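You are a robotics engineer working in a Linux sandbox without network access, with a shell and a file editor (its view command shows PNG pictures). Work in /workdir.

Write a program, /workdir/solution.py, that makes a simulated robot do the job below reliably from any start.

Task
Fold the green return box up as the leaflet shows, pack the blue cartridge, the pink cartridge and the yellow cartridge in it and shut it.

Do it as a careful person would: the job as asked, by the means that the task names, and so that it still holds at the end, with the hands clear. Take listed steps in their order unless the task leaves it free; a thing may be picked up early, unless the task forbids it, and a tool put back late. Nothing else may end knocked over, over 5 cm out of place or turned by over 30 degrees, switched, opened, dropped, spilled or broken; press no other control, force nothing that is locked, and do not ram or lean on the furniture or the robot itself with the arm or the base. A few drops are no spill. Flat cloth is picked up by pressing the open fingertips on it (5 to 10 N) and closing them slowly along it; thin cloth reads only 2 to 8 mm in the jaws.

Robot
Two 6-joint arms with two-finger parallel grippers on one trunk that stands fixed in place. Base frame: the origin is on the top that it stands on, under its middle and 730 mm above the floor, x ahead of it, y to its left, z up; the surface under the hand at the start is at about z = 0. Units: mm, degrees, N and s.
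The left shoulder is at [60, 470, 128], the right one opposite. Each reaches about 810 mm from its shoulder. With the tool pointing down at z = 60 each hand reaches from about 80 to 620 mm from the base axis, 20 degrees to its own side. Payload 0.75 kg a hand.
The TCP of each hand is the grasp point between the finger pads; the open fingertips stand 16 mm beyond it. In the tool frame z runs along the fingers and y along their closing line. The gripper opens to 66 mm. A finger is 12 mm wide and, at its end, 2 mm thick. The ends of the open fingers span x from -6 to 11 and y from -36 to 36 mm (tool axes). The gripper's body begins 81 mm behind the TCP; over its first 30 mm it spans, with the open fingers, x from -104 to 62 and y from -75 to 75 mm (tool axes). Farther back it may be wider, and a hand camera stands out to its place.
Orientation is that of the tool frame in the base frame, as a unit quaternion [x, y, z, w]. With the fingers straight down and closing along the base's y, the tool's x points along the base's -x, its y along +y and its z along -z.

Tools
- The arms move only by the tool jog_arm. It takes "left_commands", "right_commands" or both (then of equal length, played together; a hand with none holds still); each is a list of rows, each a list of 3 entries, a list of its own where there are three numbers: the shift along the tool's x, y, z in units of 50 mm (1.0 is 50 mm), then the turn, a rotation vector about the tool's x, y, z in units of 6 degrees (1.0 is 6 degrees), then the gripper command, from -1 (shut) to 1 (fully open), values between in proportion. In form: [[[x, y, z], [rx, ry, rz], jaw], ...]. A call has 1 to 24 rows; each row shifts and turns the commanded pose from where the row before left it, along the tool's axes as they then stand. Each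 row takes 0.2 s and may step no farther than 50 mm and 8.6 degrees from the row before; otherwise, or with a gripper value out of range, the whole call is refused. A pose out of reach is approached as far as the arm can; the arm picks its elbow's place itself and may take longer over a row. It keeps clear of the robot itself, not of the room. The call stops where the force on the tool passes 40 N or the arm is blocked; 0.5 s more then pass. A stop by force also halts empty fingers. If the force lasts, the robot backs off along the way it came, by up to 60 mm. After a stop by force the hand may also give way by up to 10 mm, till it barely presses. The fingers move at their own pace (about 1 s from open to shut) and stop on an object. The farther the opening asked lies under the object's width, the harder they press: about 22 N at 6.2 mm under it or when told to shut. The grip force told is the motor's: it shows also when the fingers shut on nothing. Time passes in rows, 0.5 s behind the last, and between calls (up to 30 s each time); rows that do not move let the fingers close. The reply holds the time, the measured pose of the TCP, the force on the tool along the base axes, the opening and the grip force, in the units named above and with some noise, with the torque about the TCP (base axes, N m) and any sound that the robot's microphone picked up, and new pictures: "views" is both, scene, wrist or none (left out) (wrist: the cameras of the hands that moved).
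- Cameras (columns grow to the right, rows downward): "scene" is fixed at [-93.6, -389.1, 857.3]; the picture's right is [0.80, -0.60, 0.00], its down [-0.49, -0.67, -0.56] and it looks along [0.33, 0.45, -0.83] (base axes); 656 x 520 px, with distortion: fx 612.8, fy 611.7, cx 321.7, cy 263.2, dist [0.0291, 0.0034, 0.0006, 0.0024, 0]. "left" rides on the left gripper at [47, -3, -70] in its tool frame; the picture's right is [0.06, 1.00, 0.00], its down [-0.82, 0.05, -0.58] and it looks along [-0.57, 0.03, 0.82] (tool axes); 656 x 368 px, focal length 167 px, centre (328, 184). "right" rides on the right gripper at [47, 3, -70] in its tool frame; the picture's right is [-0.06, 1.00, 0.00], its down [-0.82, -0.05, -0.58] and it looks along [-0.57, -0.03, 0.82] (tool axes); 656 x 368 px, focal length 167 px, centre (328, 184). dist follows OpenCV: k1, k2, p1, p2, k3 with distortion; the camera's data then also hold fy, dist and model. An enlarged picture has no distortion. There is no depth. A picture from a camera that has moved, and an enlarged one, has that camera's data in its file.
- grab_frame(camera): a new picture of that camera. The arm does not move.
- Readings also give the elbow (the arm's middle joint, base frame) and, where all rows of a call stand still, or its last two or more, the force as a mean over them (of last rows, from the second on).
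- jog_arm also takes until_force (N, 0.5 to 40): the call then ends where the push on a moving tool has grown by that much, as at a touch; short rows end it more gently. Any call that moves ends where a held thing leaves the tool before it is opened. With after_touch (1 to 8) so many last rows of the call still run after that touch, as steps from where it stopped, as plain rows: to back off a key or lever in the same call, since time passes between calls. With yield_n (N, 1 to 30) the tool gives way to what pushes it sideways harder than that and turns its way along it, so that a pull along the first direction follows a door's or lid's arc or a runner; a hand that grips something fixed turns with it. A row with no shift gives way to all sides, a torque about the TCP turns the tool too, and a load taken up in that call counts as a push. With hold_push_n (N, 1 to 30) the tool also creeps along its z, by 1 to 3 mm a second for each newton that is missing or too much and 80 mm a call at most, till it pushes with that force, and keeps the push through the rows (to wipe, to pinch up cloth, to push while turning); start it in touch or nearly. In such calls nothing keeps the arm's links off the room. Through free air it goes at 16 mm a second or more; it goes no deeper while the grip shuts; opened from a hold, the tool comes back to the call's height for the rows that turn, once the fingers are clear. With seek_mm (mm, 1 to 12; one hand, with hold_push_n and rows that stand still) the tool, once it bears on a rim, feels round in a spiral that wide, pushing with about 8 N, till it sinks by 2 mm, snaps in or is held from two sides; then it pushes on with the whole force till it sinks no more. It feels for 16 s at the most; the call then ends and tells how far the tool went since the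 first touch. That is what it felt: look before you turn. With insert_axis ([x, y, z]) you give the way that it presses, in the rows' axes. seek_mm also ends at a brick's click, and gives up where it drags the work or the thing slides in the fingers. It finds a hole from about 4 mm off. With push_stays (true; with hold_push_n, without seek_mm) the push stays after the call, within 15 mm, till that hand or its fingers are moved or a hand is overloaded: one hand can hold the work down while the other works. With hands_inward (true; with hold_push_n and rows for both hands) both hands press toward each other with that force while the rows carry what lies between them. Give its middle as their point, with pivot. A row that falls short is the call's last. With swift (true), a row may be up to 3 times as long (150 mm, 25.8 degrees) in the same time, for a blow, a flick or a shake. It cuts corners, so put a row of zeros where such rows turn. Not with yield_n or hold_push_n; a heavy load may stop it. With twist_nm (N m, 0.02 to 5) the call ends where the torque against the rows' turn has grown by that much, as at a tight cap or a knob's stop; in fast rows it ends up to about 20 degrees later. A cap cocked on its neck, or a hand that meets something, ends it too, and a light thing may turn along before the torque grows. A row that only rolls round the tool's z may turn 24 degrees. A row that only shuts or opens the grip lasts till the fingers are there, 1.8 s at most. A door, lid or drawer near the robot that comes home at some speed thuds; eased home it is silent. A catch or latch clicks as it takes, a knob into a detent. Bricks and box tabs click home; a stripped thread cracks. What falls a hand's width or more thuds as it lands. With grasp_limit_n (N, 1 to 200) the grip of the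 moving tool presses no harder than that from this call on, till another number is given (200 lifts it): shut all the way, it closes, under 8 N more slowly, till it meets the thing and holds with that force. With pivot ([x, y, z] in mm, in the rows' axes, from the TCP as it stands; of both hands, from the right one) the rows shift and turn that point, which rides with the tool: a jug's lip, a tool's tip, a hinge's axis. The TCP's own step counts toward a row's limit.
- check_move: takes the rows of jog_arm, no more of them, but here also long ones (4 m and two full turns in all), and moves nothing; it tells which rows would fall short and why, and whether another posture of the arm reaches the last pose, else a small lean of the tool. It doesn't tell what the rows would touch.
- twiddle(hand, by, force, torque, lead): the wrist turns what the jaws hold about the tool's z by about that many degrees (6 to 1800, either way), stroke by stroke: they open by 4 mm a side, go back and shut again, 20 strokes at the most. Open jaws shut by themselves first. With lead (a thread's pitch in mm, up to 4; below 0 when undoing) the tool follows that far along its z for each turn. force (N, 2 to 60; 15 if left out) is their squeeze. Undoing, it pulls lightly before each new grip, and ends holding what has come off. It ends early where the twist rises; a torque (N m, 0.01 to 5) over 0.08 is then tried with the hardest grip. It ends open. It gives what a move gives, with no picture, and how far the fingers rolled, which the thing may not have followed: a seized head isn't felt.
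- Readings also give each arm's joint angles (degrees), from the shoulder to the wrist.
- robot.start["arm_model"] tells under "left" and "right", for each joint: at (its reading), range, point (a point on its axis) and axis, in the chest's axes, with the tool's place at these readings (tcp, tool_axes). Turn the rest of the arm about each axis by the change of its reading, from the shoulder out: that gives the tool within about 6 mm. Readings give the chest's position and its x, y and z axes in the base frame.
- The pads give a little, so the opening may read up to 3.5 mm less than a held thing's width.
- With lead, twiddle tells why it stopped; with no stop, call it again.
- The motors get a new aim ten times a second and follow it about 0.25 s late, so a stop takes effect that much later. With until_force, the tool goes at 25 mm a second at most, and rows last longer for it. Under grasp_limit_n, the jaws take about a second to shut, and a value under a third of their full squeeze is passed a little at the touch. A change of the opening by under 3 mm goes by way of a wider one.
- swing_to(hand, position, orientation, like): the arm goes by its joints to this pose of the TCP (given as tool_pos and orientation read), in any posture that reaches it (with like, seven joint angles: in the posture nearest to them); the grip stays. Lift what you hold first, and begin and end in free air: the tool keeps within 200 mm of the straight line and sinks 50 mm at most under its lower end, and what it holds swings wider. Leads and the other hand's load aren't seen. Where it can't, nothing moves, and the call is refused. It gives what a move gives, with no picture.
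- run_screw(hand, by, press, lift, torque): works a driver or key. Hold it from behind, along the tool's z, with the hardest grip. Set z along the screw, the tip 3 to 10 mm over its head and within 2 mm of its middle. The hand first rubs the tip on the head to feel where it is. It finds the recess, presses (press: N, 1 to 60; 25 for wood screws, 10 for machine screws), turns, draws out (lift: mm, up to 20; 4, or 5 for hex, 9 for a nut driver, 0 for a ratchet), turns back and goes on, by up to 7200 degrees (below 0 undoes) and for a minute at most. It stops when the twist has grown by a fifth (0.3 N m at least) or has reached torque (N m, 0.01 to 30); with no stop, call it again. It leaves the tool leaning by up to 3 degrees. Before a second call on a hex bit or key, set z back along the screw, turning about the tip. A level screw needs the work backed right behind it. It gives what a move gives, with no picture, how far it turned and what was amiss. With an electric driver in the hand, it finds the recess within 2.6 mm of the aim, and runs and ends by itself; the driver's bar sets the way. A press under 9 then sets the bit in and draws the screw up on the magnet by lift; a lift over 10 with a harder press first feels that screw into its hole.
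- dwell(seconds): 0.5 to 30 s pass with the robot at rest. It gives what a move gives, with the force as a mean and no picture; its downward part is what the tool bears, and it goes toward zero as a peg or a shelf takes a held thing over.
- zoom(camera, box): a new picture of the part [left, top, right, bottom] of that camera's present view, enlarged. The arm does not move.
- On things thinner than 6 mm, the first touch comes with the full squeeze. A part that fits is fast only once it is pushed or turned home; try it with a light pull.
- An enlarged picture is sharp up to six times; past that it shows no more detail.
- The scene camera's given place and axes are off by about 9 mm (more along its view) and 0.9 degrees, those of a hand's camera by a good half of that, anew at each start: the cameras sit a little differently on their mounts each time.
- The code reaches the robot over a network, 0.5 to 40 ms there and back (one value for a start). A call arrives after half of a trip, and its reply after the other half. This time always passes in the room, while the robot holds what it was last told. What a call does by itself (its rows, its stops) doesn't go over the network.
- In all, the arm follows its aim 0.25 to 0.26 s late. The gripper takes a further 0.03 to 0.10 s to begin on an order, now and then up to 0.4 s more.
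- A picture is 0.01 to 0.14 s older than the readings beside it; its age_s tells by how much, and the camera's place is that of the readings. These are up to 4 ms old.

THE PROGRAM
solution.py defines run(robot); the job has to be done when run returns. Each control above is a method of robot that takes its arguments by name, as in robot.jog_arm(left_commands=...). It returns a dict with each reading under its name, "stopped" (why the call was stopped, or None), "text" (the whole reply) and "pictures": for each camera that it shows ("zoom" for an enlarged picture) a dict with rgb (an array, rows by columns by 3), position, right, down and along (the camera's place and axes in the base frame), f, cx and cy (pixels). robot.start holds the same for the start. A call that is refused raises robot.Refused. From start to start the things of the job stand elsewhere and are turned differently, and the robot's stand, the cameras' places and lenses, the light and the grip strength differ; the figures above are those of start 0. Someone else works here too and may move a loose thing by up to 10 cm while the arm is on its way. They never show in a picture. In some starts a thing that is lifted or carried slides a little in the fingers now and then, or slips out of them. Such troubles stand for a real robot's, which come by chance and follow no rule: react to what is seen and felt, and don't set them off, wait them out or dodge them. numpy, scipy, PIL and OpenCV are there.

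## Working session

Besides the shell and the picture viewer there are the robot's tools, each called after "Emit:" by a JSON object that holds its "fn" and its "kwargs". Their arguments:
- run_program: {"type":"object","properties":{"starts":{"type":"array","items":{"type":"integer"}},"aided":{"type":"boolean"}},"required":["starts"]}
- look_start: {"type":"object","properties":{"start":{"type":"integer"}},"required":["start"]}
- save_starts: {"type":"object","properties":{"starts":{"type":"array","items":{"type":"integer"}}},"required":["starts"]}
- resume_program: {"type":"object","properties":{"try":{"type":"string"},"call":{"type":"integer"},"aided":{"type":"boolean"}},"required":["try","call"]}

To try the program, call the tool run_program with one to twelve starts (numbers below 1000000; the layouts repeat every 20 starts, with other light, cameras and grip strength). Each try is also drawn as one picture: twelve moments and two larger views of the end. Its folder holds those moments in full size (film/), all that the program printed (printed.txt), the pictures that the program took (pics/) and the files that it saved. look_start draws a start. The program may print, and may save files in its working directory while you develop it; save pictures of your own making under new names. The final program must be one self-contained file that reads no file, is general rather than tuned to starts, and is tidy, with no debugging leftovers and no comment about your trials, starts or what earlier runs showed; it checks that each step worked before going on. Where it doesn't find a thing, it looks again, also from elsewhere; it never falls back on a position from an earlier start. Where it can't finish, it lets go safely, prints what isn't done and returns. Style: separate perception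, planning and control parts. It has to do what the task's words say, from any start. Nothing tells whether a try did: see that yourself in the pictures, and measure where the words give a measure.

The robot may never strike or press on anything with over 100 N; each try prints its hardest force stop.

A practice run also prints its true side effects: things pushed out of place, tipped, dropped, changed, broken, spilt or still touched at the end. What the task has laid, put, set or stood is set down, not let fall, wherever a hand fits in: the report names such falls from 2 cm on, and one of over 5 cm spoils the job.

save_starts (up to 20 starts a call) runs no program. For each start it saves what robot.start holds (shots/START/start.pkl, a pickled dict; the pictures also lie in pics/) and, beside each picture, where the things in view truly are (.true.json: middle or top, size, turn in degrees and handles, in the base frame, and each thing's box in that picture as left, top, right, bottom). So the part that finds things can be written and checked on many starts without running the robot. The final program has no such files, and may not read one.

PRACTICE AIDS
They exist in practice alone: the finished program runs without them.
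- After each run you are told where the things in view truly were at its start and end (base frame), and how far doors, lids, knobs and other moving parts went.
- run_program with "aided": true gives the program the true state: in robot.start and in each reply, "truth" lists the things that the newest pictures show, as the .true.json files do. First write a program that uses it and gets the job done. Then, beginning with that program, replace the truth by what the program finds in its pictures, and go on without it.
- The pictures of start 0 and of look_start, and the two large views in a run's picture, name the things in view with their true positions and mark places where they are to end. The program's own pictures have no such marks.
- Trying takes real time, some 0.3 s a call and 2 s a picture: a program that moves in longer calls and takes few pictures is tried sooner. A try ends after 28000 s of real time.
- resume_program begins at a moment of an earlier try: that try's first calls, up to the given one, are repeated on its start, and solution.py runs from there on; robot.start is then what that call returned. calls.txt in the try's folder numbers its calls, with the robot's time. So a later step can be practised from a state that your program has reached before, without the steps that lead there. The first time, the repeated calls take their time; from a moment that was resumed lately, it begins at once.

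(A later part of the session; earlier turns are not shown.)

```bash
cd /workdir; ./sm 066
```

```text
== 066_start0 #1063 CK9 shut the lid clock 1656 real 2759 T[223 -71 -1] WT94 IW85 BW88 L95 LF85 RLW96 LLW93
#50 TROUBLE stopped in row 5 (left hand):  40 N  drag:1600<set_stage:1553
#617 TROUBLE stopped in row 3 (right hand): the held thing left the tool; the commanded pose is now the measured one go:1449<cup:1834
#986 TROUBLE the yellow cartridge is not in the jaws carry:1663<pack:2071
== 066_start1 #999 CK9 shut the lid clock 1516 real 2313 T[202 -66 -4] WT94 IW85 BW88 L94 LF85 RLW94 LLW93
#565 TROUBLE stopped in row 3 (right hand): the held thing left the tool; the commanded pose is now the measured one go:1449<cup:1834
== 066_start10 #1138 CK9 shut the lid clock 1818 real 3033 T[219 -63 -1] WT94 IW85 BW88 L94 LF86 RLW95 LLW92
#100 TROUBLE stopped in row 5 (left hand):  40 N  drag:1600<set_stage:1553
#607 TROUBLE stopped in row 3 (right hand): the held thing left the tool; the commanded pose is now the measured one go:1449<cup:1834
#651 TROUBLE stopped in row 2 (right hand): the held thing left the tool; the commanded pose is now the measured one go:1449<cup:1834
#816 TROUBLE a move fell short grip:1424<pry:1731<start_crease:1697<fold_up:2012
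== 066_start11 #649 STOPPED roll the front wall over the ears stopped in row 3 (right hand): the held thing left the tool; the commanded pose is now the me
#550 TROUBLE stopped in row 3 (right hand): the held thing left the tool; the commanded pose is now the measured one go:1449<cup:1834
#592 TROUBLE stopped in row 3 (right hand): the held thing left the tool; the commanded pose is now the measured one go:1449<cup:1834
#640 TROUBLE stopped in row 3 (right hand): the held thing left the tool; the commanded pose is now the measured one go:1449<cup:1834
== 066_start15 #700 STOPPED roll the front wall over the ears stopped in row 3 (right hand): the held thing left the tool; the commanded pose is now the me
#603 TROUBLE stopped in row 3 (right hand): the held thing left the tool; the commanded pose is now the measured one go:1449<cup:1834
#647 TROUBLE stopped in row 3 (right hand): the held thing left the tool; the commanded pose is now the measured one go:1449<cup:1834
#692 TROUBLE stopped in row 3 (right hand): the held thing left the tool; the commanded pose is now the measured one go:1449<cup:1834
== 066_start2 #788 STOPPED roll the front wall over the ears stopped in row 3 (right hand): the held thing left the tool; the commanded pose is now the me
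#356 TROUBLE stopped in row 2 (left hand):  45 N  settle:1401<turn_ear:1779<bend:2004<fold_ears:2021
#571 TROUBLE the left front ear does not stay folded bend:2008<fold_ears:2021
#686 TROUBLE stopped in row 3 (right hand): the held thing left the tool; the commanded pose is now the measured one go:1449<cup:1834
#736 TROUBLE stopped in row 3 (right hand): the held thing left the tool; the commanded pose is now the measured one go:1449<cup:1834
#780 TROUBLE stopped in row 3 (right hand): the held thing left the tool; the commanded pose is now the measured one go:1449<cup:1834
== 066_start3 #641 STOPPED roll the front wall over the ears stopped in row 3 (right hand): the held thing left the tool; the commanded pose is now the me
#537 TROUBLE stopped in row 3 (right hand): the held thing left the tool; the commanded pose is now the measured one go:1449<cup:1834
#586 TROUBLE stopped in row 1 (right hand): the held thing left the tool; the commanded pose is now the measured one go:1449<cup:1836
#633 TROUBLE stopped in row 3 (right hand): the held thing left the tool; the commanded pose is now the measured one go:1449<cup:1834
== 066_start4 #657 STOPPED roll the front wall over the ears stopped in row 3 (right hand): the held thing left the tool; the commanded pose is now the me
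#537 TROUBLE stopped in row 3 (right hand): the held thing left the tool; the commanded pose is now the measured one go:1449<cup:1834
#583 TROUBLE stopped in row 3 (right hand): the held thing left the tool; the commanded pose is now the measured one go:1449<cup:1834
#648 TROUBLE stopped in row 3 (right hand): the held thing left the tool; the commanded pose is now the measured one go:1449<cup:1834
== 066_start5 #708 STOPPED roll the front wall over the ears the box does not show as expected
#641 TROUBLE stopped in row 3 (right hand): the held thing left the tool; the commanded pose is now the measured one go:1449<cup:1834
#692 TROUBLE stopped in row 2 (right hand): the held thing left the tool; the commanded pose is now the measured one settle:1401<cup:1838<roll_front:2037
#704 TROUBLE the box does not show as expected look:827<look:1504<inspect:1519
== 066_start6 #1099 CK9 shut the lid clock 1668 real 2570 T[231 74 -179] WT94 IW85 BW88 L95 LF85 RLW95 LLW94
#375 TROUBLE stopped in row 2 (right hand):  50 N  settle:1401<turn_ear:1779<bend:2004<fold_ears:2021
#799 TROUBLE stopped in row 1 (right hand):  40 N  grip:1424<pry:1724<start_crease:1697<fold_up:2012
#958 TROUBLE the blue cartridge is not in the jaws carry:1663<pack:2071
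== 066_start8 #119 STOPPED lay the blank ready the box does not show as expected
#91 TROUBLE the box does not show as expected look:827<look:1504<approach:1484<hold:1685<drag:1595
#103 TROUBLE the box does not show as expected look:827<look:1504<approach:1484<hold:1685<drag:1595
#115 TROUBLE the box does not show as expected look:827<look:1504<approach:1484<hold:1685<drag:1595
== 066_start9 #577 STOPPED roll the front wall over the ears stopped in row 3 (right hand): the held thing left the tool; the commanded pose is now the me
#444 TROUBLE the yellow cartridge is not in the jaws carry:1663<clear_away:1621<make_room:1563<roll_front:2030
#527 TROUBLE stopped in row 2 (right hand): the held thing left the tool; the commanded pose is now the measured one go:1449<cup:1834
#569 TROUBLE stopped in row 3 (right hand): the held thing left the tool; the commanded pose is now the measured one go:1449<cup:1834
```

```bash
cd /workdir; wc -l src/*; cat src/5hands.py
```

```text
   133 src/1geo.py
   271 src/2model.py
   427 src/3vision.py
   405 src/4plan.py
   193 src/5hands.py
   513 src/6skills.py
   160 src/7job.py
    74 src/chain.txt
  2176 total
# ---------------------------------------------------------------- control

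class Arm:
    """What is known of one arm: its calibration, its goal and the command that the robot holds."""

    def __init__(self, start, hand):
        self.hand = hand
        self.chain = Chain(start, hand)
        self.offsets = np.zeros(6)
        self.opening = 66.0
        self.load = None
        self.ground = 1.5
        self.read(start)
        self.restart()

    def read(self, reply):
        self.reading = pose(Rotation.from_quat(reply[self.hand + '_orientation']).as_matrix(),
                            reply[self.hand + '_tool_pos'])
        joints = np.radians(reply[self.hand + '_joint angles'])[Chain.USED]
        solved = self.chain.solve(self.reading, joints)
        self.measured = joints if solved is None else solved
        self.width = reply[self.hand + '_gripper_width']
        self.squeeze = reply[self.hand + '_grasp_force']

    def restart(self):
        """Take up the state in which the robot's command is the measured pose."""
        self.command = self.reading
        self.q = self.measured.copy()
        self.aim = self.q.copy()
        self.play = np.zeros(6)
        self.trim = np.zeros(6)
        self.push = np.zeros(3)

    def anchor(self):
        """Work out afresh, from where the arm has come to rest in free air, which command the robot holds."""
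        lead, band = self.chain.loading(self.measured, np.zeros(3))
        self.command = self.chain.forward(self.measured + lead + self.play * band)
        self.trim = np.zeros(6)

    @property
    def goal(self):
        return self.chain.forward(self.q + self.offsets)

    @property
    def actual(self):
        return self.chain.forward(self.measured + self.offsets)

    @property
    def miss(self):
        """From where the fingertips are to where they should be."""
        return apply(self.goal, TIP) - apply(self.actual, TIP)

    def tip_heights(self):
        return apply(self.actual, [(2.5, -self.width / 2, 16), (2.5, self.width / 2, 16)])[:, 2]

    def spheres(self):
        return self.chain.spheres(self.measured + self.offsets, self.width)

    def home(self):
        """The joint angles at which the arm is out of the way."""
        side = np.sign(self.chain.shoulder[1])
        return self.chain.posture(tool((265, 410 * side, 230), -UP, Y))

    def at_home(self):
        return np.abs(self.q + self.offsets - self.home()).max() < 0.08

    def joints_along(self, poses):
        path = self.chain.along(poses, self.q + self.offsets)
        if path is None:
            raise Trouble(f'the {self.hand} arm cannot reach there')
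        return [q - self.offsets for q in path]

    def command_for(self, q, push):
        """Take q as the next goal; the pose to command, with sag, friction and the push allowed for."""
        lead, band = self.chain.loading(q, push)
        self.play = np.clip(self.play + 3 * (q + lead - self.aim) / band, -1, 1)
        self.q, self.aim, self.push = q, q + lead, push
        return self.chain.forward(self.aim + self.play * band + self.trim)


class Hands:
    """Moves the two arms. Poses and forces are given in the base frame."""

    def __init__(self, robot):
        self.robot = robot
        self.arms = [Arm(robot.start, hand) for hand in HANDS]
        self.clicks = 0

    def other(self, arm):
        return self.arms[1 - self.arms.index(arm)]

    def take(self, reply):
        self.clicks += sum(line.count('click') for line in reply['text'].split('\n') if 'heard' in line)
        for arm in self.arms:
            arm.read(reply)

    def send(self, commands, **options):
        """Play commanded poses (arm: list)."""
        for first in range(0, len(next(iter(commands.values()))), 24):
            rows = {}
            for arm, poses in commands.items():
                poses = poses[first:first + 24]
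                steps = [inverse(A) @ B for A, B in zip([arm.command] + poses, poses)]
                rows[arm.hand + '_commands'] = [
                    [(step[:3, 3] / 50).tolist(), (np.degrees(rotvec(step[:3, :3])) / 6).tolist(),
                     float(arm.opening / 33 - 1)] for step in steps]
            reply = self.robot.jog_arm(**rows, **options)
            for arm, poses in commands.items():
                arm.command = poses[first:first + 24][-1]
            self.take(reply)
            if reply['stopped'] or 'short' in reply['text']:
                for arm in self.arms if reply['stopped'] else commands:
                    arm.restart()
                raise Blocked(reply['stopped'] or 'a move fell short')

    def follow(self, paths, push=None):
        """Play joint paths of equal length (arm: list) while each arm's push goes over to the one given."""
        steps = []
        for arm, path in paths.items():
            pushes = np.linspace(arm.push, (push or {}).get(arm, arm.push), len(path) + 1)[1:]
            poses = [arm.command] + [arm.command_for(q, force) for q, force in zip(path, pushes)]
            steps.append(list(zip(poses, poses[1:])))
        self.send(dict(zip(paths, self.divided(steps, 48, 8.3))))

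    @staticmethod
    def divided(ways, step, angle, least=1):
        """Lists of legs (from, to), cut into equally many poses no farther apart than given."""
        poses = [[] for _ in ways]
        for legs in zip(*ways):
            parts = max(least, int(max(max(d / step, a / angle) for d, a in (apart(*leg) for leg in legs))) + 1)
            for sequence, (A, B) in zip(poses, legs):
                sequence += [between(A, B, (k + 1) / parts) for k in range(parts)]
        return poses

    def move(self, ways, step=20, angle=5, rows=1, push=None, free=False):
        """Move in straight lines through poses (arm: list); `free` says that nothing is touched on the way."""
        legs = [list(zip([arm.goal] + way, way)) for arm, way in ways.items()]
        self.follow({arm: arm.joints_along(poses) for arm, poses in zip(ways, self.divided(legs, step, angle, rows))},
                    push)
        if free:
            for arm in ways:
                arm.trim += 0.35 * (arm.q - arm.measured)

    def swing(self, arm, route):
        """Go by the joints through free air."""
        pace, path = np.radians([4, 4, 5, 7, 7, 7.5]), [arm.q]
        for q in np.array(route) - arm.offsets:
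            path += list(np.linspace(path[-1], q, int(np.abs((q - path[-1]) / pace).max()) + 3)[1:])
        self.follow({arm: path[1:]}, {arm: np.zeros(3)})
        if np.linalg.norm(arm.miss) > 6 or np.abs(arm.trim).max() > np.radians(1.2):
            arm.anchor()
            self.follow({arm: [arm.q] * 2})

    def settle(self, arm, within=1.0):
        """Correct what the joints' friction has left, till the fingertips are at their goal."""
        for _ in range(4):
            if np.linalg.norm(arm.miss) < within:
                return
            error = arm.q - arm.measured
            band = arm.chain.loading(arm.q, arm.push)[1]
            wrong = np.abs(error) > np.radians(0.07)
            same = wrong & (error * arm.play > 0)
            arm.trim = arm.trim + np.where(same, 0.9 * error, 0)
            arm.play = np.where(wrong & ~same, 0.75 * np.sign(error), arm.play)
            self.send({arm: [arm.chain.forward(arm.aim + arm.play * band + arm.trim)] * 2})

    def press(self, arm, force, travel=12):
        """Push down with this force and go on till the fingertips bear on something; whether they do."""
        lowest = arm.goal[2, 3] - travel
        for _ in range(8):
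            before = apply(arm.actual, TIP)
            self.follow({arm: [arm.q] * 3}, {arm: -force * UP})
            ahead = arm.miss[2]
            arm.q = arm.joints_along([shift(z=-ahead) @ arm.goal])[0]
            if abs(ahead) < 0.8 and np.linalg.norm(apply(arm.actual, TIP) - before) < 1.5:
                return True
            if arm.goal[2, 3] < lowest:
                break
        return False

    def rise(self, arm, height):
        """Stop pushing and lift the fingertips straight up to this height."""
        self.move({arm: [shift(z=4) @ arm.goal]}, rows=2, push={arm: np.zeros(3)})
        self.move({arm: [shift(z=max(0, height - apply(arm.goal, TIP)[2])) @ arm.goal]})

    def grip(self, arm, opening, limit=200):
        arm.opening = opening
        self.send({arm: [arm.command] * 2}, grasp_limit_n=limit)

    def wait(self, seconds):
        self.take(self.robot.dwell(seconds=seconds))
```

```bash
cd /workdir; cat src/6skills.py
```

```text
class Skills:
    """Single things that the hands do, each with a look before it. Poses are given in the box's frame."""

    def __init__(self, robot):
        self.robot = robot
        self.room = Room()
        self.hands = Hands(robot)
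        self.eyes = Eyes(robot, self.hands.arms, self.room)
        self.roles = {}
        self.wished = self.stage = None
        self.unsure = {}

    @property
    def box(self):
        return self.room.box

    # ---- getting about

    def go(self, arm, *poses, **how):
        self.hands.move({arm: [self.box.pose @ M for M in poses]}, **how)

    def travel(self, arm, goal, opening=None):
        """Through free air to these joint angles."""
        if goal is None:
            raise Trouble(f'the {arm.hand} arm cannot reach there')
        arm.opening = arm.opening if opening is None else opening
        obstacles = np.r_[self.room.everything(), self.hands.other(arm).spheres()]
        self.hands.swing(arm, plan_route(arm, goal, max(arm.opening, arm.width), obstacles))

    def go_home(self, *arms):
        for arm in arms:
            if not arm.at_home():
                self.travel(arm, arm.home())

    def make_way(self, arm, poses, opening):
        """Send the other arm home if it idles near these poses (base frame)."""
        other = self.hands.other(arm)
        wanted = np.concatenate([hand_spheres(M, opening) for M in [between(arm.goal, poses[0], 0.5), *poses]])
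        if not other.push.any() and gap(wanted, other.spheres()) < 25:
            self.go_home(other)

    def approach(self, stroke, holding=None, ready=False):
        """Bring the hand to the stroke's first pose and look at the box from there; the arm and its flip.
        The other hand is to make the stroke `holding`, or is `ready` for its own, or else makes way."""
        arm = self.roles[stroke.role]
        other = self.hands.other(arm)
        options = {flip: [self.box.pose @ M for M in stroke.poses(flip)] for flip in stroke.flips}
        others = other.spheres() if holding is None else \
            hand_spheres(self.box.pose @ holding.poses(holding.flips[0])[1], holding.opening)
        flip = choose_grip(arm, options, stroke.opening, self.room, others)
        if not ready:
            self.make_way(arm, options[flip], stroke.opening)
        self.travel(arm, arm.chain.posture(options[flip][0]), stroke.opening)
        before = self.box.pose
        self.look()
        distance, angle = apart(before, self.box.pose)
        if distance > 25 or angle > 8:
            raise Trouble('the box has moved')
        self.go(arm, stroke.poses(flip)[0])
        return arm, flip

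    # ---- looking

    def expect(self, name, angle, low, high):
        """Note where a crease should now stand, and between which angles the next look is to search for it."""
        self.room.box = self.box.folded({name: angle})
        self.unsure[name] = (low, high)

    def expect_lid(self, back, lid, flap):
        self.expect('back', back, 0, 95)
        self.expect('lid', lid, -15, 100)
        self.expect('flap', flap, 40, 100)

    def look(self):
        views = self.eyes.look([arm for arm in self.hands.arms if not arm.at_home()], self.unsure)
        self.unsure = {}
        return views

    def look_from(self, arm, target, view):
        """Point the hand's camera at a target (base frame); whether it can be done."""
        M = viewpoint(arm, target, view, self.room.everything())
        if M is not None:
            self.make_way(arm, [M], 66)
            self.travel(arm, arm.chain.posture(M), 66)
        return M is not None

    def inspect(self, role, point):
        """Look at the box from above this point of it."""
        self.look_from(self.roles[role], apply(self.box.pose, point), (10, 0, 0, 330 if self.unsure else 230))
        return self.look()

    def search(self):
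        """Views of the top from the scene's camera and then from all over it."""
        self.go_home(*self.hands.arms)
        yield self.eyes.view()
        for x, y in product((300, 120, 450), (0, -250, 250)):
            arm = min(self.hands.arms, key=lambda arm: abs(arm.chain.shoulder[1] - y))
            if self.look_from(arm, np.array([x, y, 0.0]), (15, 0, 0, 330)):
                yield self.eyes.view(arm)

    def calibrate(self, views, least):
        """Picture the flat blank from many sides, till each arm has `least` good pictures, to learn their errors."""
        self.go_home(*self.hands.arms)
        self.eyes.begin_batch()
        if not self.eyes.shoot():
            self.room.box = find_blank([self.eyes.view()]) or self.box
        counts = []
        for arm in self.hands.arms:
            counts.append(sum(self.look_from(arm, apply(self.box.pose, (0, 20 + view[4], 0)), view) and
                              self.eyes.shoot(arm) for view in views))
            self.go_home(arm)
        self.eyes.shoot()
        if not self.eyes.end_batch() or min(counts) < least:
            raise Trouble('the pictures of the blank do not agree')

    # ---- placing the box

    def set_stage(self, wished, strokes):
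        """Bring the box to where the strokes have room, as near the place wished as may be."""
        askew = wrap(yaw_of(self.box.pose) - yaw_of(wished))
        self.wished = wished
        self.stage = choose_stage(wished @ turn(UP, askew if abs(askew) < 6 else 0), strokes, self.roles, self.room)
        for _ in range(5):
            if not (self.tow if self.box['front'] > 80 else self.drag)(self.stage):
                return
        if np.any(np.greater(apart(self.box.pose, self.stage), (40, 10))):
            raise Trouble('the box does not follow the hands')

    def make_room(self, *strokes):
        """See to it that the box stands where the strokes can be made and that no cartridge is in their way."""
        distance, angle = apart(self.box.pose, self.stage)
        if distance > 45 or angle > 10 or room_at(self.box.pose, strokes, self.roles, self.room) < 8:
            self.set_stage(self.wished, strokes)
        self.clear_away(np.concatenate([stroke_spheres(self.box.pose, stroke) for stroke in strokes]))

    def clear_way(self, places):
        self.clear_away(np.concatenate([self.box.moved(place).spheres() for place in places]))

    def tow(self, goal):
        """Take the box by its front wall toward the goal; whether that was needed."""
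        places = slide_path(self.room, goal)
        if np.all(np.less(apart(self.box.pose, places[-1]), (10, 4))):
            return False
        self.clear_way(places)
        stroke = max((tow_stroke(role, places) for role in self.roles),
                     key=lambda stroke: room_at(self.box.pose, [stroke], self.roles, self.room, 12))
        arm, flip = self.approach(stroke)
        _, grip, *way, above = stroke.poses(flip)
        self.go(arm, grip, step=10, free=True)
        self.hands.settle(arm, 1.5)
        self.hands.grip(arm, 0)
        self.go(arm, *way, step=12, angle=3)
        self.hands.settle(arm, 2)
        self.hands.grip(arm, stroke.opening)
        self.go(arm, above)
        self.room.box = self.box.moved(places[-1])
        self.look()
        return True

    def drag(self, goal):
        """Fingertips press on the card and take the box toward the goal; whether that was needed and could be done."""
        places, strokes = plan_drag(self.room, self.roles, goal)
        if not places:
            return False
        self.clear_way(places)
        arms = [self.hold(stroke, 11, ready=False) for stroke in strokes]
        ways = {arm: [shift(z=apply(arm.goal, TIP)[2] - CARD) @ places[0] @ M for M in stroke.poses(1)[2:]]
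                for arm, stroke in zip(arms, strokes)}
        self.room.box = self.box.moved(places[-1])
        pulls = {arm: arm.push + 5 * unit(apply(way[-1], TIP) - apply(way[-2], TIP)) for arm, way in ways.items()}
        self.hands.move(ways, step=10, angle=3, push=pulls)
        log('drag', places[-1][:2, 3], yaw_of(places[-1]), *[arm.miss for arm in arms], truth_now())  # DEV
        for arm in arms:
            self.hands.move({arm: [shift(z=2) @ arm.actual]}, rows=3, push={arm: np.zeros(3)})
            self.hands.rise(arm, 100)
        self.look()
        return True

    # ---- cartridges

    def find(self, colour):
        self.room.cartridges.pop(colour, None)
        for view in self.search():
            if self.eyes.find_cartridge(colour, [view], 7):
                return
        raise Trouble(f'the {colour} cartridge is not to be seen')

    def clear_away(self, zone):
        for colour in COLOURS:
            if colour in self.room.cartridges and not self.room.packed(colour) and \
                    gap(self.room.cartridges[colour].spheres(), zone) < 14:
                self.carry(colour, parking_places(self.room, colour, zone))

    def plan_carry(self, colour, places, tilt):
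        """An arm, its grip, and its poses over and at the first of the places that it can serve."""
        lying, furniture = self.room.cartridges[colour].pose, self.room.furniture()

        def best(arm, options, opening):
            options = {key: poses for key, poses in options.items() if clearance(arm, poses, opening, furniture)[0] > 8}
            return choose_grip(arm, options, opening, self.room, self.hands.other(arm).spheres()) if options else None

        for pitches, role in product(((0,), (20, -20), (35, -35)), ('front', 'rear')):
            arm = self.roles[role]
            key = best(arm, {key: setting_down(lying, grasping(*key)) for key in product((1, -1), pitches)}, 60)
            for place in places if key else ():
                ends = {way: setting_down(place @ turn(UP, 90 - 90 * way), grasping(*key), tilt * way) for way in (1, -1)}
                way = np.linalg.norm(place[:3, 3] - arm.chain.shoulder) < 720 and best(arm, ends, 45)
                if way:
                    return arm, grasping(*key), ends[way]
        raise Trouble(f'the {colour} cartridge is out of reach')

    def carry(self, colour, places, tilt=0.0):
        """Pick a cartridge up and set it down at one of the places (base frame)."""
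        for _ in range(4):
            if colour not in self.room.cartridges:
                self.find(colour)
            arm, grip, (above, down) = self.plan_carry(colour, places, tilt)
            before = self.room.cartridges[colour].pose
            self.make_way(arm, [*setting_down(before, grip), above, down], 60)
            self.travel(arm, arm.chain.posture(setting_down(before, grip)[0]), 60)
            if not self.eyes.find_cartridge(colour, [self.eyes.view(arm)], 4):
                del self.room.cartridges[colour]
            elif np.all(np.less(apart(self.room.cartridges[colour].lying_like(before), before), (25, 20))):
                break
        else:
            raise Trouble(f'the {colour} cartridge is not where it was seen')
        cartridge = self.room.cartridges[colour]
        lying = cartridge.lying_like(before)
        self.hands.move({arm: [lying @ grip @ shift(z=-back) for back in (85, 22)]}, step=12, free=True)
        self.hands.settle(arm, 1.5)
        self.hands.move({arm: [lying @ grip]}, step=6)
        self.hands.grip(arm, 0)
        if abs(arm.width + 2 - cartridge.size[1]) > 6:
            raise Trouble(f'the {colour} cartridge is not in the jaws')
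        arm.load = self.room.cartridges.pop(colour)
        self.hands.rise(arm, 45)
        self.travel(arm, arm.chain.posture(above))
        self.hands.settle(arm, 1.5)
        self.hands.move({arm: [down @ shift(z=-22)]}, step=10, free=True)
        self.hands.settle(arm)
        self.hands.move({arm: [down]}, step=4, push={arm: -3 * UP})
        if arm.width < cartridge.size[1] - 8:
            raise Trouble(f'the {colour} cartridge has slipped out')
        self.hands.grip(arm, cartridge.size[1] + 5)
        arm.load = None
        self.hands.move({arm: [down @ shift(z=-15), above]}, step=10, push={arm: np.zeros(3)})
        placed_at = down @ inverse(grip)
        self.room.cartridges[colour] = cartridge._replace(pose=planar(*placed_at[:2, 3], yaw_of(placed_at)))
        if not self.eyes.find_cartridge(colour, [self.eyes.view(arm)], 7):
            self.find(colour)

    # ---- creases

    def hold(self, stroke, force=20, ready=True):
        """Press the box down, as a rule while the other hand is `ready` to work on it; the arm."""
        arm, flip = self.approach(stroke, ready=ready)
        bearing = stroke.poses(flip)[1]
        self.go(arm, shift(z=16) @ bearing, step=12, free=True)
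        self.go(arm, shift(z=5) @ bearing, step=3, free=True)
        self.hands.settle(arm, 1.5)
        if not self.hands.press(arm, force):
            raise Trouble('the holding hand has missed the box')
        return arm

    def start_crease(self, name):
        for _ in range(4):
            if self.box[name] < 10:
                self.pry(name)
        if self.box[name] < 10:
            raise Trouble(f'the {name} has not come up')

    def pry(self, name):
        """Squeeze a flat panel between its crease and its edge, and so bend it up."""
        stroke = pry_stroke(name)
        self.make_room(stroke)
        arm, flip = self.approach(stroke)

        def jaws(height, angle):
            return prying(name, flip, pry_spot(name) + UP * height, angle, stroke.opening)

        self.go(arm, jaws(22, -6), step=12, free=True)
        self.go(arm, jaws(arm.ground + 11, -6), step=3, free=True)
        self.hands.settle(arm)
        self.go(arm, jaws(arm.ground - 1 + stroke.opening * sind(6), -6), step=2, rows=3, push={arm: -7 * UP})
        self.hands.press(arm, 8, 6)
        table = arm.tip_heights()[::flip][1]
        self.go(arm, jaws(table + 2.8, 0), rows=4, push={arm: -23 * UP})
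        card, angle = arm.tip_heights()[::flip][0], 0.0
        for _ in range(4):
            slit = arm.tip_heights()[::flip][1] - table - 0.3
            if abs(slit) < 0.25:
                break
            angle -= 0.9 * np.degrees(slit / stroke.opening)
            self.go(arm, jaws(card, angle), rows=2)
        self.hands.grip(arm, PANELS[name].width - 6)
        width = arm.width
        spot = apply(inverse(self.box.pose) @ arm.goal, (2.5, -flip * width / 2, 16))
        self.go(arm, *(prying(name, flip, spot, a, width) for a in np.linspace(angle, 40, 14)))
        caught = arm.squeeze > 2
        log('pry', name, flip, 'table', table, 'card', card, 'angle', angle, 'width', width, arm.width, arm.squeeze)  # DEV
        self.hands.wait(3)
        self.hands.grip(arm, min(66, stroke.opening + 4))
        self.hands.move({arm: [shift(z=3) @ arm.goal]}, rows=2, push={arm: np.zeros(3)})
        self.go(arm, prying(name, flip, spot + 70 * UP, 10, width))
        arm.ground = (arm.ground + min(table, card - 2.5)) / 2
        self.expect(name, 18 if caught else 0, 0, 30)
        self.look()

    def fold(self, name, aim):
        """Push a panel over to this angle and keep it there till the crease has set."""
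        first = min(self.box[name], 90) if self.box[name] > 30 else 17
        stroke, holding = fold_stroke(name, first), fold_holder(name)
        self.make_room(stroke, holding)
        arm, flip = self.approach(stroke, holding)
        holder = self.hold(holding)

        def finger(angle, out=0, up=0):
            return folding(name, flip, first, angle, out, up)

        self.go(arm, finger(first, 13, 10), free=True)
        self.go(arm, finger(first, 13), step=4, free=True)
        self.hands.settle(arm)
        trim = arm.trim
        self.expect(name, 0.56 * aim + 4, 0, 120)
        self.go(arm, finger(first, 4), *map(finger, np.linspace(first, aim, int((aim - first) / 6) + 2)))
        self.hands.settle(arm)
        log('fold', name, aim, arm.miss, truth_now())  # DEV
        self.hands.wait(8)
        arm.trim = trim
        self.go(arm, *map(finger, np.linspace(aim, aim / 2, 8)[1:]), finger(aim / 2, 8), finger(aim / 2, 8, 60))
        for ear in carried_by(name)[1:]:
            self.expect(ear, -15, -50, 10)
        self.look()
        self.hands.rise(holder, 100)

    def turn_ear(self, name, aim):
        """Pinch an ear, roll it in to this angle and keep it there till the crease has set."""
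        side = PANELS[name].parent
        stroke, holding = ear_stroke(name, min(self.box[side], 88), self.box[name]), ear_holder(name)
        self.make_room(stroke, holding)
        self.expect(name, self.box[name], self.box[name] - 24, self.box[name] + 24)
        arm, flip = self.approach(stroke, holding)
        holder = self.hold(holding)

        def pinch(angle, height=44):
            return ear_pinch(name, flip, min(self.box[side], 88), angle, height)

        first = self.box[name]
        self.go(arm, pinch(first, 75), pinch(first), step=10, free=True)
        self.hands.settle(arm)
        self.expect(name, 0.56 * aim + 4, -40, 125)
        self.hands.grip(arm, 0, limit=8)
        self.go(arm, *map(pinch, np.linspace(first, aim, 24)[1:]), angle=8)
        log('ear', name, aim, arm.width, arm.miss, truth_now())  # DEV
        self.hands.wait(6)
        self.go(arm, *map(pinch, np.linspace(aim, 92, 9)[1:]), angle=8)
        self.hands.grip(arm, 22)
        self.go(arm, pinch(92, 115))
        self.look()
        self.hands.rise(holder, 100)

    def brake(self, arm, flip):
        """Scoop the inner wall up, pinch it over its crease, and bend the wall's top."""
        inner = self.box['inner']
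        entry, into = brake_entry(inner), forward(45)[0]
        self.go(arm, scooping(flip, entry + (0, -25, 8), 45, 40), free=True)
        self.go(arm, scooping(flip, entry - 18 * Y, 45, 40), step=4, free=True)
        self.hands.settle(arm)
        self.go(arm, scooping(flip, entry, 45, 40), *(scooping(flip, front_edge(wall, inner + 12) - 12 * into, 45, 40)
                                                      for wall in np.linspace(0, 24, 5)), step=6)
        self.go(arm, scooping(flip, on_front(27, WALL + 0.3, 1.5), 45, 40), step=6)
        arm.opening = 0
        self.go(arm, scooping(flip, on_front(27, WALL + 0.3, 1.5), 45, 3), rows=5)
        self.hands.grip(arm, 0)
        self.expect('front', 14, 0, 40)
        self.expect('top', 56, 0, 80)
        self.expect('inner', 15, 15, 15)
        self.go(arm, *(braking(flip, *stop) for stop in steps([(27, 45), (18, 60), (12, 80), (8, 100), (8, 112)], 4)))
        log('brake', arm.width, arm.miss, truth_now())  # DEV
        self.hands.wait(8)
        self.go(arm, *(braking(flip, *stop) for stop in steps([(8, 112), (15, 90)], 4)))
        self.hands.grip(arm, 24)
        self.go(arm, shift(z=80) @ braking(flip, 15, 90))
        self.look()

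    def cup(self, arm, flip, pin):
        """Raise the front wall, turn the inner wall over the ears and squeeze the two together."""
        arm.opening = 44
        self.go(arm, *CUP.poses(flip)[:2], free=True)
        self.go(arm, scooping(flip, (0, -160, 14), 56, 44), step=4, free=True)
        self.hands.settle(arm)
        for name, angle, low, high in (('front', 86, 0, 100), ('top', 76, 20, 100), ('inner', 103, 0, 120)):
            self.expect(name, angle, low, high)
        for point, tilt, arm.opening in (((0, -135, 14), 56, 44), ((0, -112, 17), 56, 44), (on_front(40, 50, 1.5), 56, 44),
                                         (on_front(60, 48, 1.5), 46, 48), (on_front(75, 46, 1.5), 36, 52),
                                         (on_front(92, 44, 1.5), 22, 55)):
            self.go(arm, scooping(flip, point, tilt, arm.opening), step=4, angle=3)
        log('raised', arm.miss, truth_now())  # DEV
        M, arm.opening = cupping(flip, 105, 35, 42)
        self.go(arm, M, step=4, rows=3)
        self.hands.rise(pin, 40)
        self.hands.move({pin: [shift(*self.box.pose[:3, :3] @ (0, 70, 60)) @ pin.goal]})
        for angle, height in ((120, 30), (135, 26), (150, 22), (160, 19)):
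            M, arm.opening = cupping(flip, angle, height)
            self.go(arm, M, step=4, rows=3)
        log('cupped', arm.width, arm.miss, truth_now())  # DEV
        self.go(arm, scooping(flip, (0, -63, 8), 0, 28), step=3)
        trim = arm.trim
        self.hands.settle(arm)
        arm.opening = 0
        self.go(arm, scooping(flip, (0, -63, 10), 0, 14), rows=4)
        self.hands.grip(arm, 0)
        arm.trim, thickness = trim, arm.width
        log('squeezed', arm.width, arm.miss, truth_now())  # DEV
        self.hands.grip(arm, 60)
        self.hands.rise(arm, 110)
        if thickness > 13:
            raise Trouble('the inner wall has not gone down')
        self.unsure = {}

    def lock(self, x):
        """Press on the front wall's top, so that the tabs snap into the floor."""
        arm, flip = self.approach(LOCK)
        self.go(arm, shift(x, 0, 11) @ LOCK.poses(flip)[1], step=8, free=True)
        self.hands.settle(arm)
        for force in (12, 20, 28):
            self.hands.press(arm, force)
        log('lock', arm.tip_heights(), self.hands.clicks, truth_now())  # DEV
        self.hands.rise(arm, 110)

    def lift_lid(self):
        """Lift the lid by its flap, so that it stays clear of the top."""
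        stroke = lift_stroke(self.box['flap'])
        self.make_room(stroke, RIM_PIN)
        arm, flip = self.approach(stroke, RIM_PIN)
        holder, flap = self.hold(RIM_PIN, 15), self.box['flap']
        self.go(arm, flap_pinch(flip, flap, 0), step=8, free=True)
        self.hands.settle(arm)
        self.hands.grip(arm, 0, limit=12)
        self.expect('back', 20, 0, 45)
        self.go(arm, *(flap_pinch(flip, flap, back) for back in np.linspace(0, 52, 5)[1:]), step=6)
        log('lifted', arm.width, arm.miss, truth_now())  # DEV
        self.hands.wait(4)
        self.go(arm, *(flap_pinch(flip, flap, back) for back in np.linspace(52, 31, 4)[1:]))
        self.hands.grip(arm, 26)
        self.go(arm, flap_pinch(flip, flap, 31, 90))
        self.expect('lid', -2, -15, 15)
        self.expect('flap', flap - 3, flap - 20, flap + 20)
        self.look()
        self.hands.rise(holder, 120)

    def push_lid(self, lid):
        """From behind, push the back wall upright and the lid to this angle; the arm, its flip, and the holder."""
        now = self.box['back'], self.box['lid']
        self.make_room(push_stroke(*now), RIM_PIN)
        arm, flip = self.approach(push_stroke(*now), RIM_PIN)
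        holder = self.hold(RIM_PIN, 15)
        self.go(arm, lid_pushing(flip, *now, 34, -4), step=8)
        stops = [stop for stop in ((25, 2), (40, 8), (60, 15), (90, 18)) if sum(now) + 5 < sum(stop) < 90 + lid]
        self.expect_lid(45, 5, self.box['flap'])
        self.go(arm, *(lid_pushing(flip, *stop) for stop in [now, *steps([now, *stops, (90, lid)], 5)]), step=8)
        log('pushed', arm.miss, truth_now())  # DEV
        return arm, flip, holder

    def tuck(self, arm, flip, guide):
        """Lower the lid while the guiding fingertip leads the flap in behind the front wall."""
        way = np.sign((inverse(self.box.pose) @ guide.goal)[1, 1])
        self.hands.move({guide: [shift(z=2) @ guide.goal]}, rows=2, push={guide: np.zeros(3)})
        self.hands.move({guide: [guide.goal @ shift(z=-60)]})
        self.go(arm, lid_pushing(flip, 90, 56), step=4, push={arm: -4 * UP})
        log('lowered', arm.miss, forces(), truth_now())  # DEV
        self.room.box, self.unsure = self.box.folded({'back': 90}), {}
        self.expect('lid', 56, 40, 70)
        self.expect('flap', self.box['flap'], self.box['flap'] - 12, self.box['flap'] + 12)
        self.look()
        lid, flap = self.box['lid'], self.box['flap']
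        self.expect_lid(88, 92, 86)
        self.go(guide, tucking(way, lid, flap, 25, 16), tucking(way, lid, flap, 8, 16))
        self.go(guide, *(tucking(way, lid, angle, 0, below) for angle, below in
                         np.linspace((flap, 16), (tucked_flap(lid), 10), 5)), step=6)
        log('swept', guide.miss, arm.miss, forces(), truth_now())  # DEV
        for lids in np.linspace(56, 77, 7)[1:].reshape(3, 2):
            self.hands.move({guide: [self.box.pose @ tucking(way, lid, tucked_flap(lid)) for lid in lids],
                             arm: [self.box.pose @ lid_pushing(flip, 90, lid) for lid in lids]}, step=6)
            log('tuck', lids, guide.miss, arm.miss, forces(), truth_now())  # DEV
            if arm.miss[2] < -9: snap(self)  # DEV
        self.hands.move({guide: [shift(*self.box.pose[:3, :3] @ way) @ guide.goal for way in ((0, -25, 8), (0, -60, 30))]})
        self.go(arm, *(lid_pushing(flip, 90, lid) for lid in np.linspace(77, 90, 8)), step=8)
        self.hands.press(arm, 8, 8)
        log('shut', arm.tip_heights(), truth_now())  # DEV
        self.hands.wait(8)
        self.hands.rise(arm, 190)

    # ---- after a mishap

    def let_go(self):
        """Set down what is held, open the jaws and draw back."""
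        for arm in self.hands.arms:
            if arm.at_home():
                continue
            with suppress(Trouble):
                if arm.load and arm.width > 8:
                    self.hands.move({arm: [shift(z=min(0, 12 - apply(arm.actual, TIP)[2])) @ arm.actual]}, step=5)
            arm.load = None
            with suppress(Trouble):
                self.hands.grip(arm, min(66, arm.width + 14))
                self.hands.move({arm: [shift(z=3) @ arm.actual]}, rows=2, push={arm: np.zeros(3)})
                self.hands.move({arm: [shift(z=10) @ arm.goal @ shift(z=-back) for back in (10, 60)]}, step=10)
        for arm in self.hands.arms * 2:
            with suppress(Trouble):
                self.go_home(arm)
```

```bash
cd /workdir; cat src/7job.py; cat devtail.py
```

```text
# ---------------------------------------------------------------- the job

class Job(Skills):
    """The leaflet's steps. Each one does only what is still missing, and checks the outcome."""
    # The angle that a crease is bent to, the angle at which it is to come to rest, and the least that will do.
    BENDS = {**dict.fromkeys(SIDES, (153, 89, 84)), **dict.fromkeys(WINGS, (158, 95, 89)), 'flap': (120, 68, 52),
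             **dict.fromkeys(EARS[:2], (164, 97, 89)), **dict.fromkeys(EARS[2:], (145, 84, 68))}
    SLOTS = {'blue': -46, 'pink': 46, 'yellow': 0}

    def steps(self):
        return [('find the things', self.survey), ('lay the blank ready', self.lay_out),
                ('fold the side walls up', self.fold_sides), ('turn the ears in', self.fold_ears),
                ('roll the front wall over the ears', self.roll_front), ('lock the front wall', self.lock_front),
                ("fold the lid's wings and flap in", self.fold_lid_parts), ('raise the back wall', self.raise_back),
                ('pack the cartridges', self.pack), ('shut the lid', self.shut)]

    def attempt(self, step, tries=6):
        for left in reversed(range(tries)):
            try:
                if left < tries - 1 and self.roles:
                    self.inspect('rear', (0, 20, 30))
                return step()
            except (Trouble, self.robot.Refused) as trouble:
                log('TROUBLE', trouble, where())  # DEV
                self.let_go()
                if not left:
                    raise Trouble(trouble) from None

    def survey(self):
        pictures = self.robot.start['pictures']
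        if self.box is None:
            self.eyes.find_all([self.eyes.view_of(pictures['scene'])] +
                               [View(pictures[hand], camera_pose(pictures[hand])) for hand in HANDS])
        for view in self.search():
            self.eyes.find_all([view])
            if self.box and self.room.leaflet is not None and len(self.room.cartridges) == len(COLOURS):
                break
        if self.box is None:
            raise Trouble('the blank is not to be seen')
        self.calibrate(VIEWS[:5], 0)
        self.eyes.find_all([self.eyes.view()])
        left, right = self.hands.arms
        self.roles = {'rear': left, 'front': right} if self.box.pose[1, 1] > 0 else {'rear': right, 'front': left}

    def place(self, ahead, toward_rear):
        """A place for the box with its lid toward the rear hand."""
        side = np.sign(self.roles['rear'].chain.shoulder[1])
        return planar(ahead, toward_rear * side, 90 - 90 * side)

    def lay_out(self):
        self.set_stage(self.place(200, 85), STROKES['sides'] + STROKES['ears'] + STROKES['roll'])
        self.calibrate(VIEWS, 4)

    def bend(self, name, skill):
        """Bend a crease, each time a little farther, till it stays."""
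        aim, wanted, least = self.BENDS[name]
        for _ in range(3):
            if self.box[name] >= least:
                return
            if skill == self.fold:
                self.start_crease(name)
            skill(name, aim)
            if self.box[name] > 45:
                aim = min(176, aim + min(14, (wanted - self.box[name]) / 0.56))
        if self.box[name] < least - 5:
            raise Trouble(f'the {name} does not stay folded')

    def fold_up(self, names):
        for name in names:
            self.start_crease(name)
        for name in names:
            self.bend(name, self.fold)

    def fold_sides(self):
        self.fold_up(SIDES)

    def fold_ears(self):
        for name in EARS:
            self.bend(name, self.turn_ear)

    def roll_front(self):
        if self.box['front'] > 75 and self.box['top'] + self.box['inner'] > 160:
            return
        bent = self.box['top'] + self.box['inner'] > 50
        if not bent:
            self.start_crease('inner')
        stroke = CUP if bent else brake_stroke(self.box['inner'])
        self.make_room(stroke, CUP, FLOOR_PIN)
        arm, flip = self.approach(stroke, FLOOR_PIN)
        pin = self.hold(FLOOR_PIN)
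        if not bent:
            self.brake(arm, flip)
            if self.box['top'] + self.box['inner'] < 50:
                raise Trouble("the front wall's top has not bent")
        self.cup(arm, flip, pin)

    def lock_front(self):
        self.make_room(LOCK)
        for x in (0, 45, -45):
            if self.hands.clicks < 2:
                self.lock(x)
        if not self.hands.clicks:
            raise Trouble('the tabs have not clicked home')
        self.room.box = self.box.folded(dict.fromkeys((*ROLL, *SIDES, *EARS[2:]), 90))

    def fold_lid_parts(self):
        self.set_stage(self.place(205, -55), STROKES['lid'])
        self.fold_up(['flap'])
        self.fold_up(WINGS)

    def raise_back(self):
        if self.box['back'] < 12:
            self.lift_lid()
        if self.box['back'] < 12:
            raise Trouble('the lid has not come up')
        arm, flip, holder = self.push_lid(10)
        self.hands.wait(4)
        self.go(arm, *(lid_pushing(flip, *stop) for stop in steps([(90, 10), (55, 8)], 6)),
                lid_pushing(flip, 55, 8, 45), lid_pushing(flip, 55, 8, 45, 40), step=8)
        self.look()
        self.hands.rise(holder, 120)

    def pack(self):
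        for colour, x in self.SLOTS.items():
            for _ in range(3):
                if colour in self.room.cartridges and self.room.packed(colour):
                    break
                self.inspect('front', (0, 0, 30))
                self.carry(colour, [self.box.pose @ shift(x, 5, CARD) @ turn(UP, 90)], -12 * np.sign(x))
        views = self.inspect('front', (0, 0, 10))
        for colour in COLOURS:
            if not (self.eyes.find_cartridge(colour, views[1:], 9) and self.room.packed(colour)):
                self.find(colour)
                raise Trouble(f'the {colour} cartridge is not in the box')

    def is_shut(self):
        return self.box['back'] > 80 and self.box['back'] + self.box['lid'] > 172

    def shut(self):
        if not self.is_shut():
            self.tuck(*self.push_lid(52))
        self.go_home(*self.hands.arms)
        self.expect_lid(self.box['back'], self.box['lid'], self.box['flap'])
        self.inspect('front', (0, -40, 50))
        if not self.is_shut():
            raise Trouble('the lid has not stayed shut')
        self.go_home(*self.hands.arms)


def run(robot):
    job = Job(robot)
    steps_left = job.steps()
    try:
        while steps_left:
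            job.attempt(steps_left[0][1])
            steps_left.pop(0)
    except Trouble as trouble:
        print(f'Stopped: {trouble}. Not done: {", ".join(name for name, _ in steps_left)}.')
    else:
        print('The box is folded, packed and shut.')


# ================= DEV
import pickle,time,traceback,os
np.set_printoptions(precision=1,suppress=True,linewidth=250)
_log=open('log.txt','w');_txt=open('texts.txt','w');G=dict(n=0,truth={},t0=time.time(),clock=0,k=0,last={})
def log(*a):
    print(f"#{G['n']}",*[f'{x:.1f}' if isinstance(x,(float,np.floating)) else x for x in a],file=_log);_log.flush()
def where(): return '<'.join(f'{f.name}:{f.lineno}' for f in traceback.extract_tb(__import__('sys').exc_info()[2])[::-1][:5])
TN={'front':'front wall','top':'wall top','inner':'inner wall','back':'back wall','flap':'lid flap','right wing':'right lid wing','left wing':'left lid wing'}
AB={n:''.join(w[0] for w in TN.get(n,n).split()).upper() for n in NAMES}
class Counted:
    def __init__(s,robot): s._r=robot;s.start=robot.start;s.Refused=robot.Refused;s.note(robot.start)
    def note(s,r):
        G['f']=[r[h+'_contact_force'] for h in HANDS] if 'left_contact_force' in r else G.get('f');G['last']={t['name']:t for t in r.get('truth',[])};G['truth'].update({k:{**t,'n':G['n']} for k,t in G['last'].items()});G['clock']=r.get('clock',G['clock'])
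    def __getattr__(s,k):
        f=getattr(s._r,k)
        def g(**kw):
            r=f(**kw);G['n']+=1;s.note(r)
            _txt.write(f"--{G['n']} {k} "+' / '.join(l for l in r.get('text','').split('\n') if not l.startswith(('left_','right_','chest','clock','truth','left joints','right joints')))[:500]+'\n');_txt.flush()
            o=[l[:150] for l in r.get('text','').split('\n') if 'heard' in l or 'short' in l]
            if o or r.get('stopped'): log('  !',r.get('stopped'),o)
            return r
        return g
def true_box():
    T=G['truth'];b=T.get('green return box')
    if b: return Box(planar(*b['centre'][:2],b['yaw']),{n:T['green return box '+TN.get(n,n)]['now'] for n in NAMES if 'green return box '+TN.get(n,n) in T})
def truth_now():
    b=true_box()
    return '' if b is None else f"T[{b.pose[0,3]:.0f} {b.pose[1,3]:.0f} {yaw_of(b.pose):.0f}] "+' '.join(f'{AB[n]}{b[n]:.0f}' for n in NAMES if abs(b[n])>2 and abs(b[n]-90)>1.5)
def forces(): return 'F'+str(np.round(G['f']).astype(int).tolist()).replace(',','')
def snap(j):
    j.eyes.picture(around=j.box.outline());[j.eyes.picture(a) for a in j.hands.arms];log('  snap')
def plain(o):
    if isinstance(o,Box): return ('Box',o.pose,o.angles)
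    if isinstance(o,Cartridge): return ('Cartridge',o.pose,o.size)
    if isinstance(o,dict): return {k:plain(v) for k,v in o.items()}
    return o
def unplain(o):
    if isinstance(o,tuple) and isinstance(o[0],str): return globals()[o[0]](*o[1:])
    if isinstance(o,dict): return {k:unplain(v) for k,v in o.items()}
    return o
_vinit=View.__init__
def _vi(s,picture,camera): _vinit(s,picture,camera);s.picture=picture
View.__init__=_vi
def packv(v): return ({**{k:x for k,x in v.picture.items() if k!='rgb'},'png':cv2.imencode('.jpg',np.ascontiguousarray(v.picture['rgb'][...,::-1]),[cv2.IMWRITE_JPEG_QUALITY,97,cv2.IMWRITE_JPEG_SAMPLING_FACTOR,cv2.IMWRITE_JPEG_SAMPLING_FACTOR_444])[1]},v.camera)
def note_look(e,views,ranges,box,fits):
    t=true_box();pickle.dump(dict(views=[packv(v) for v in views],ranges=ranges,prior=plain(e.room.box),est=plain(box),truth=plain(t)),open(f"look{G['n']:04d}.pk",'wb'))
    f,m=support(box,views);o=f"  look{len(views)} {f:.0f}/{m:.0f}{'' if fits else ' NOFIT'}"
    if t:
        d=inverse(t.pose)@box.pose;o+=f' d[{d[0,3]:.1f} {d[1,3]:.1f} {yaw_of(d):.1f}] '+' '.join(f'{AB[n]}{box[n]:.0f}/{t[n]:.0f}' for n in NAMES if n in ranges or abs(box[n]-t[n])>6)
        if CHEAT:
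            if apart(t.pose,box.pose)[0]>3 or apart(t.pose,box.pose)[1]>1.5: box.pose=t.pose;o+=' CHEAT'
            box.angles.update({n:t[n] for n in NAMES if abs(box[n]-t[n])>4})
    else: o+=f' [{box.pose[0,3]:.0f} {box.pose[1,3]:.0f} {yaw_of(box.pose):.1f}] '+' '.join(f'{AB[n]}{box[n]:.0f}' for n in ranges)
    log(o)
def note_cartridge(e,colour,views,error,c):
    t=G['truth'].get(colour+' cartridge');pickle.dump(dict(views=[packv(v) for v in views],colour=colour,truth=t),open(f"cart{G['n']:04d}{colour}.pk",'wb'))
    if c is None: log('  cart',colour,'none')
    else: log('  cart',colour,error,c.pose[:2,3].round(),c.size[2],*(['d',c.pose[:2,3]-t['centre'][:2],wrap(yaw_of(c.pose)-t['yaw'],180)] if t else []))
def note_shot(e,arm,picture,edges):
    G.setdefault('shots',[]).append((arm.hand[0] if arm else 's')+(str(len(edges.panels)) if edges else '-'))
    pickle.dump(dict(views=[packv(e.view_of(picture,arm))],prior=plain(e.room.box),truth=plain(true_box())),open(f"shot{G['n']:04d}.pk",'wb'))
def note_calibration(e,misfits,sound):
    t=true_box();log('calib',sound,' '.join(G.pop('shots')),np.array(misfits),*e.errors.values(),*([e.room.box.pose[:2,3]-t.pose[:2,3],wrap(yaw_of(e.room.box.pose)-yaw_of(t.pose))] if t else []))
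def state(j):
    return dict(start={k:v for k,v in j.robot.start.items()},G=G,arms=[plain({k:v for k,v in a.__dict__.items() if k!='chain'}) for a in j.hands.arms],clicks=j.hands.clicks,room=plain(j.room.__dict__),errors=j.eyes.errors,
        roles={k:a.hand for k,a in j.roles.items()},job=plain({k:v for k,v in j.__dict__.items() if k not in('robot','room','hands','eyes','roles')}))
def run(robot):
    rb=Counted(robot);first=0
    if RESUME:
        S=pickle.load(open(glob_one(f'/workdir/runs/{RESUME[0]}*/ck{RESUME[1]}.pk'),'rb'));G.update(S['G'],t0=time.time());rb.start=S['start'];first=RESUME[1]+1
    j=Job(rb)
    if RESUME:
        for a,d in zip(j.hands.arms,S['arms']): a.__dict__.update(unplain(d))
        j.hands.clicks=S['clicks'];j.room.__dict__.update(unplain(S['room']));j.eyes.errors=S['errors'];j.roles={k:j.hands.arms[HANDS.index(h)] for k,h in S['roles'].items()};j.__dict__.update({k:v if k=='unsure' else unplain(v) for k,v in S['job'].items()})
    for i,(name,step) in list(enumerate(j.steps()))[first:UPTO+1]:
        try: j.attempt(step,**TRIES)
        except Trouble as e: log('STOPPED',name,e);print('Stopped',name,e);return
        except Exception: log(traceback.format_exc());raise
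        pickle.dump(state(j),open(f'ck{i}.pk','wb'));log(f"CK{i} {name} clock {G['clock']:.0f} real {time.time()-G['t0']:.0f}",truth_now())
    print('done')
def glob_one(p):
    import glob;return sorted(glob.glob(p))[0]
CHEAT=False;RESUME=None;UPTO=99;TRIES={}
```

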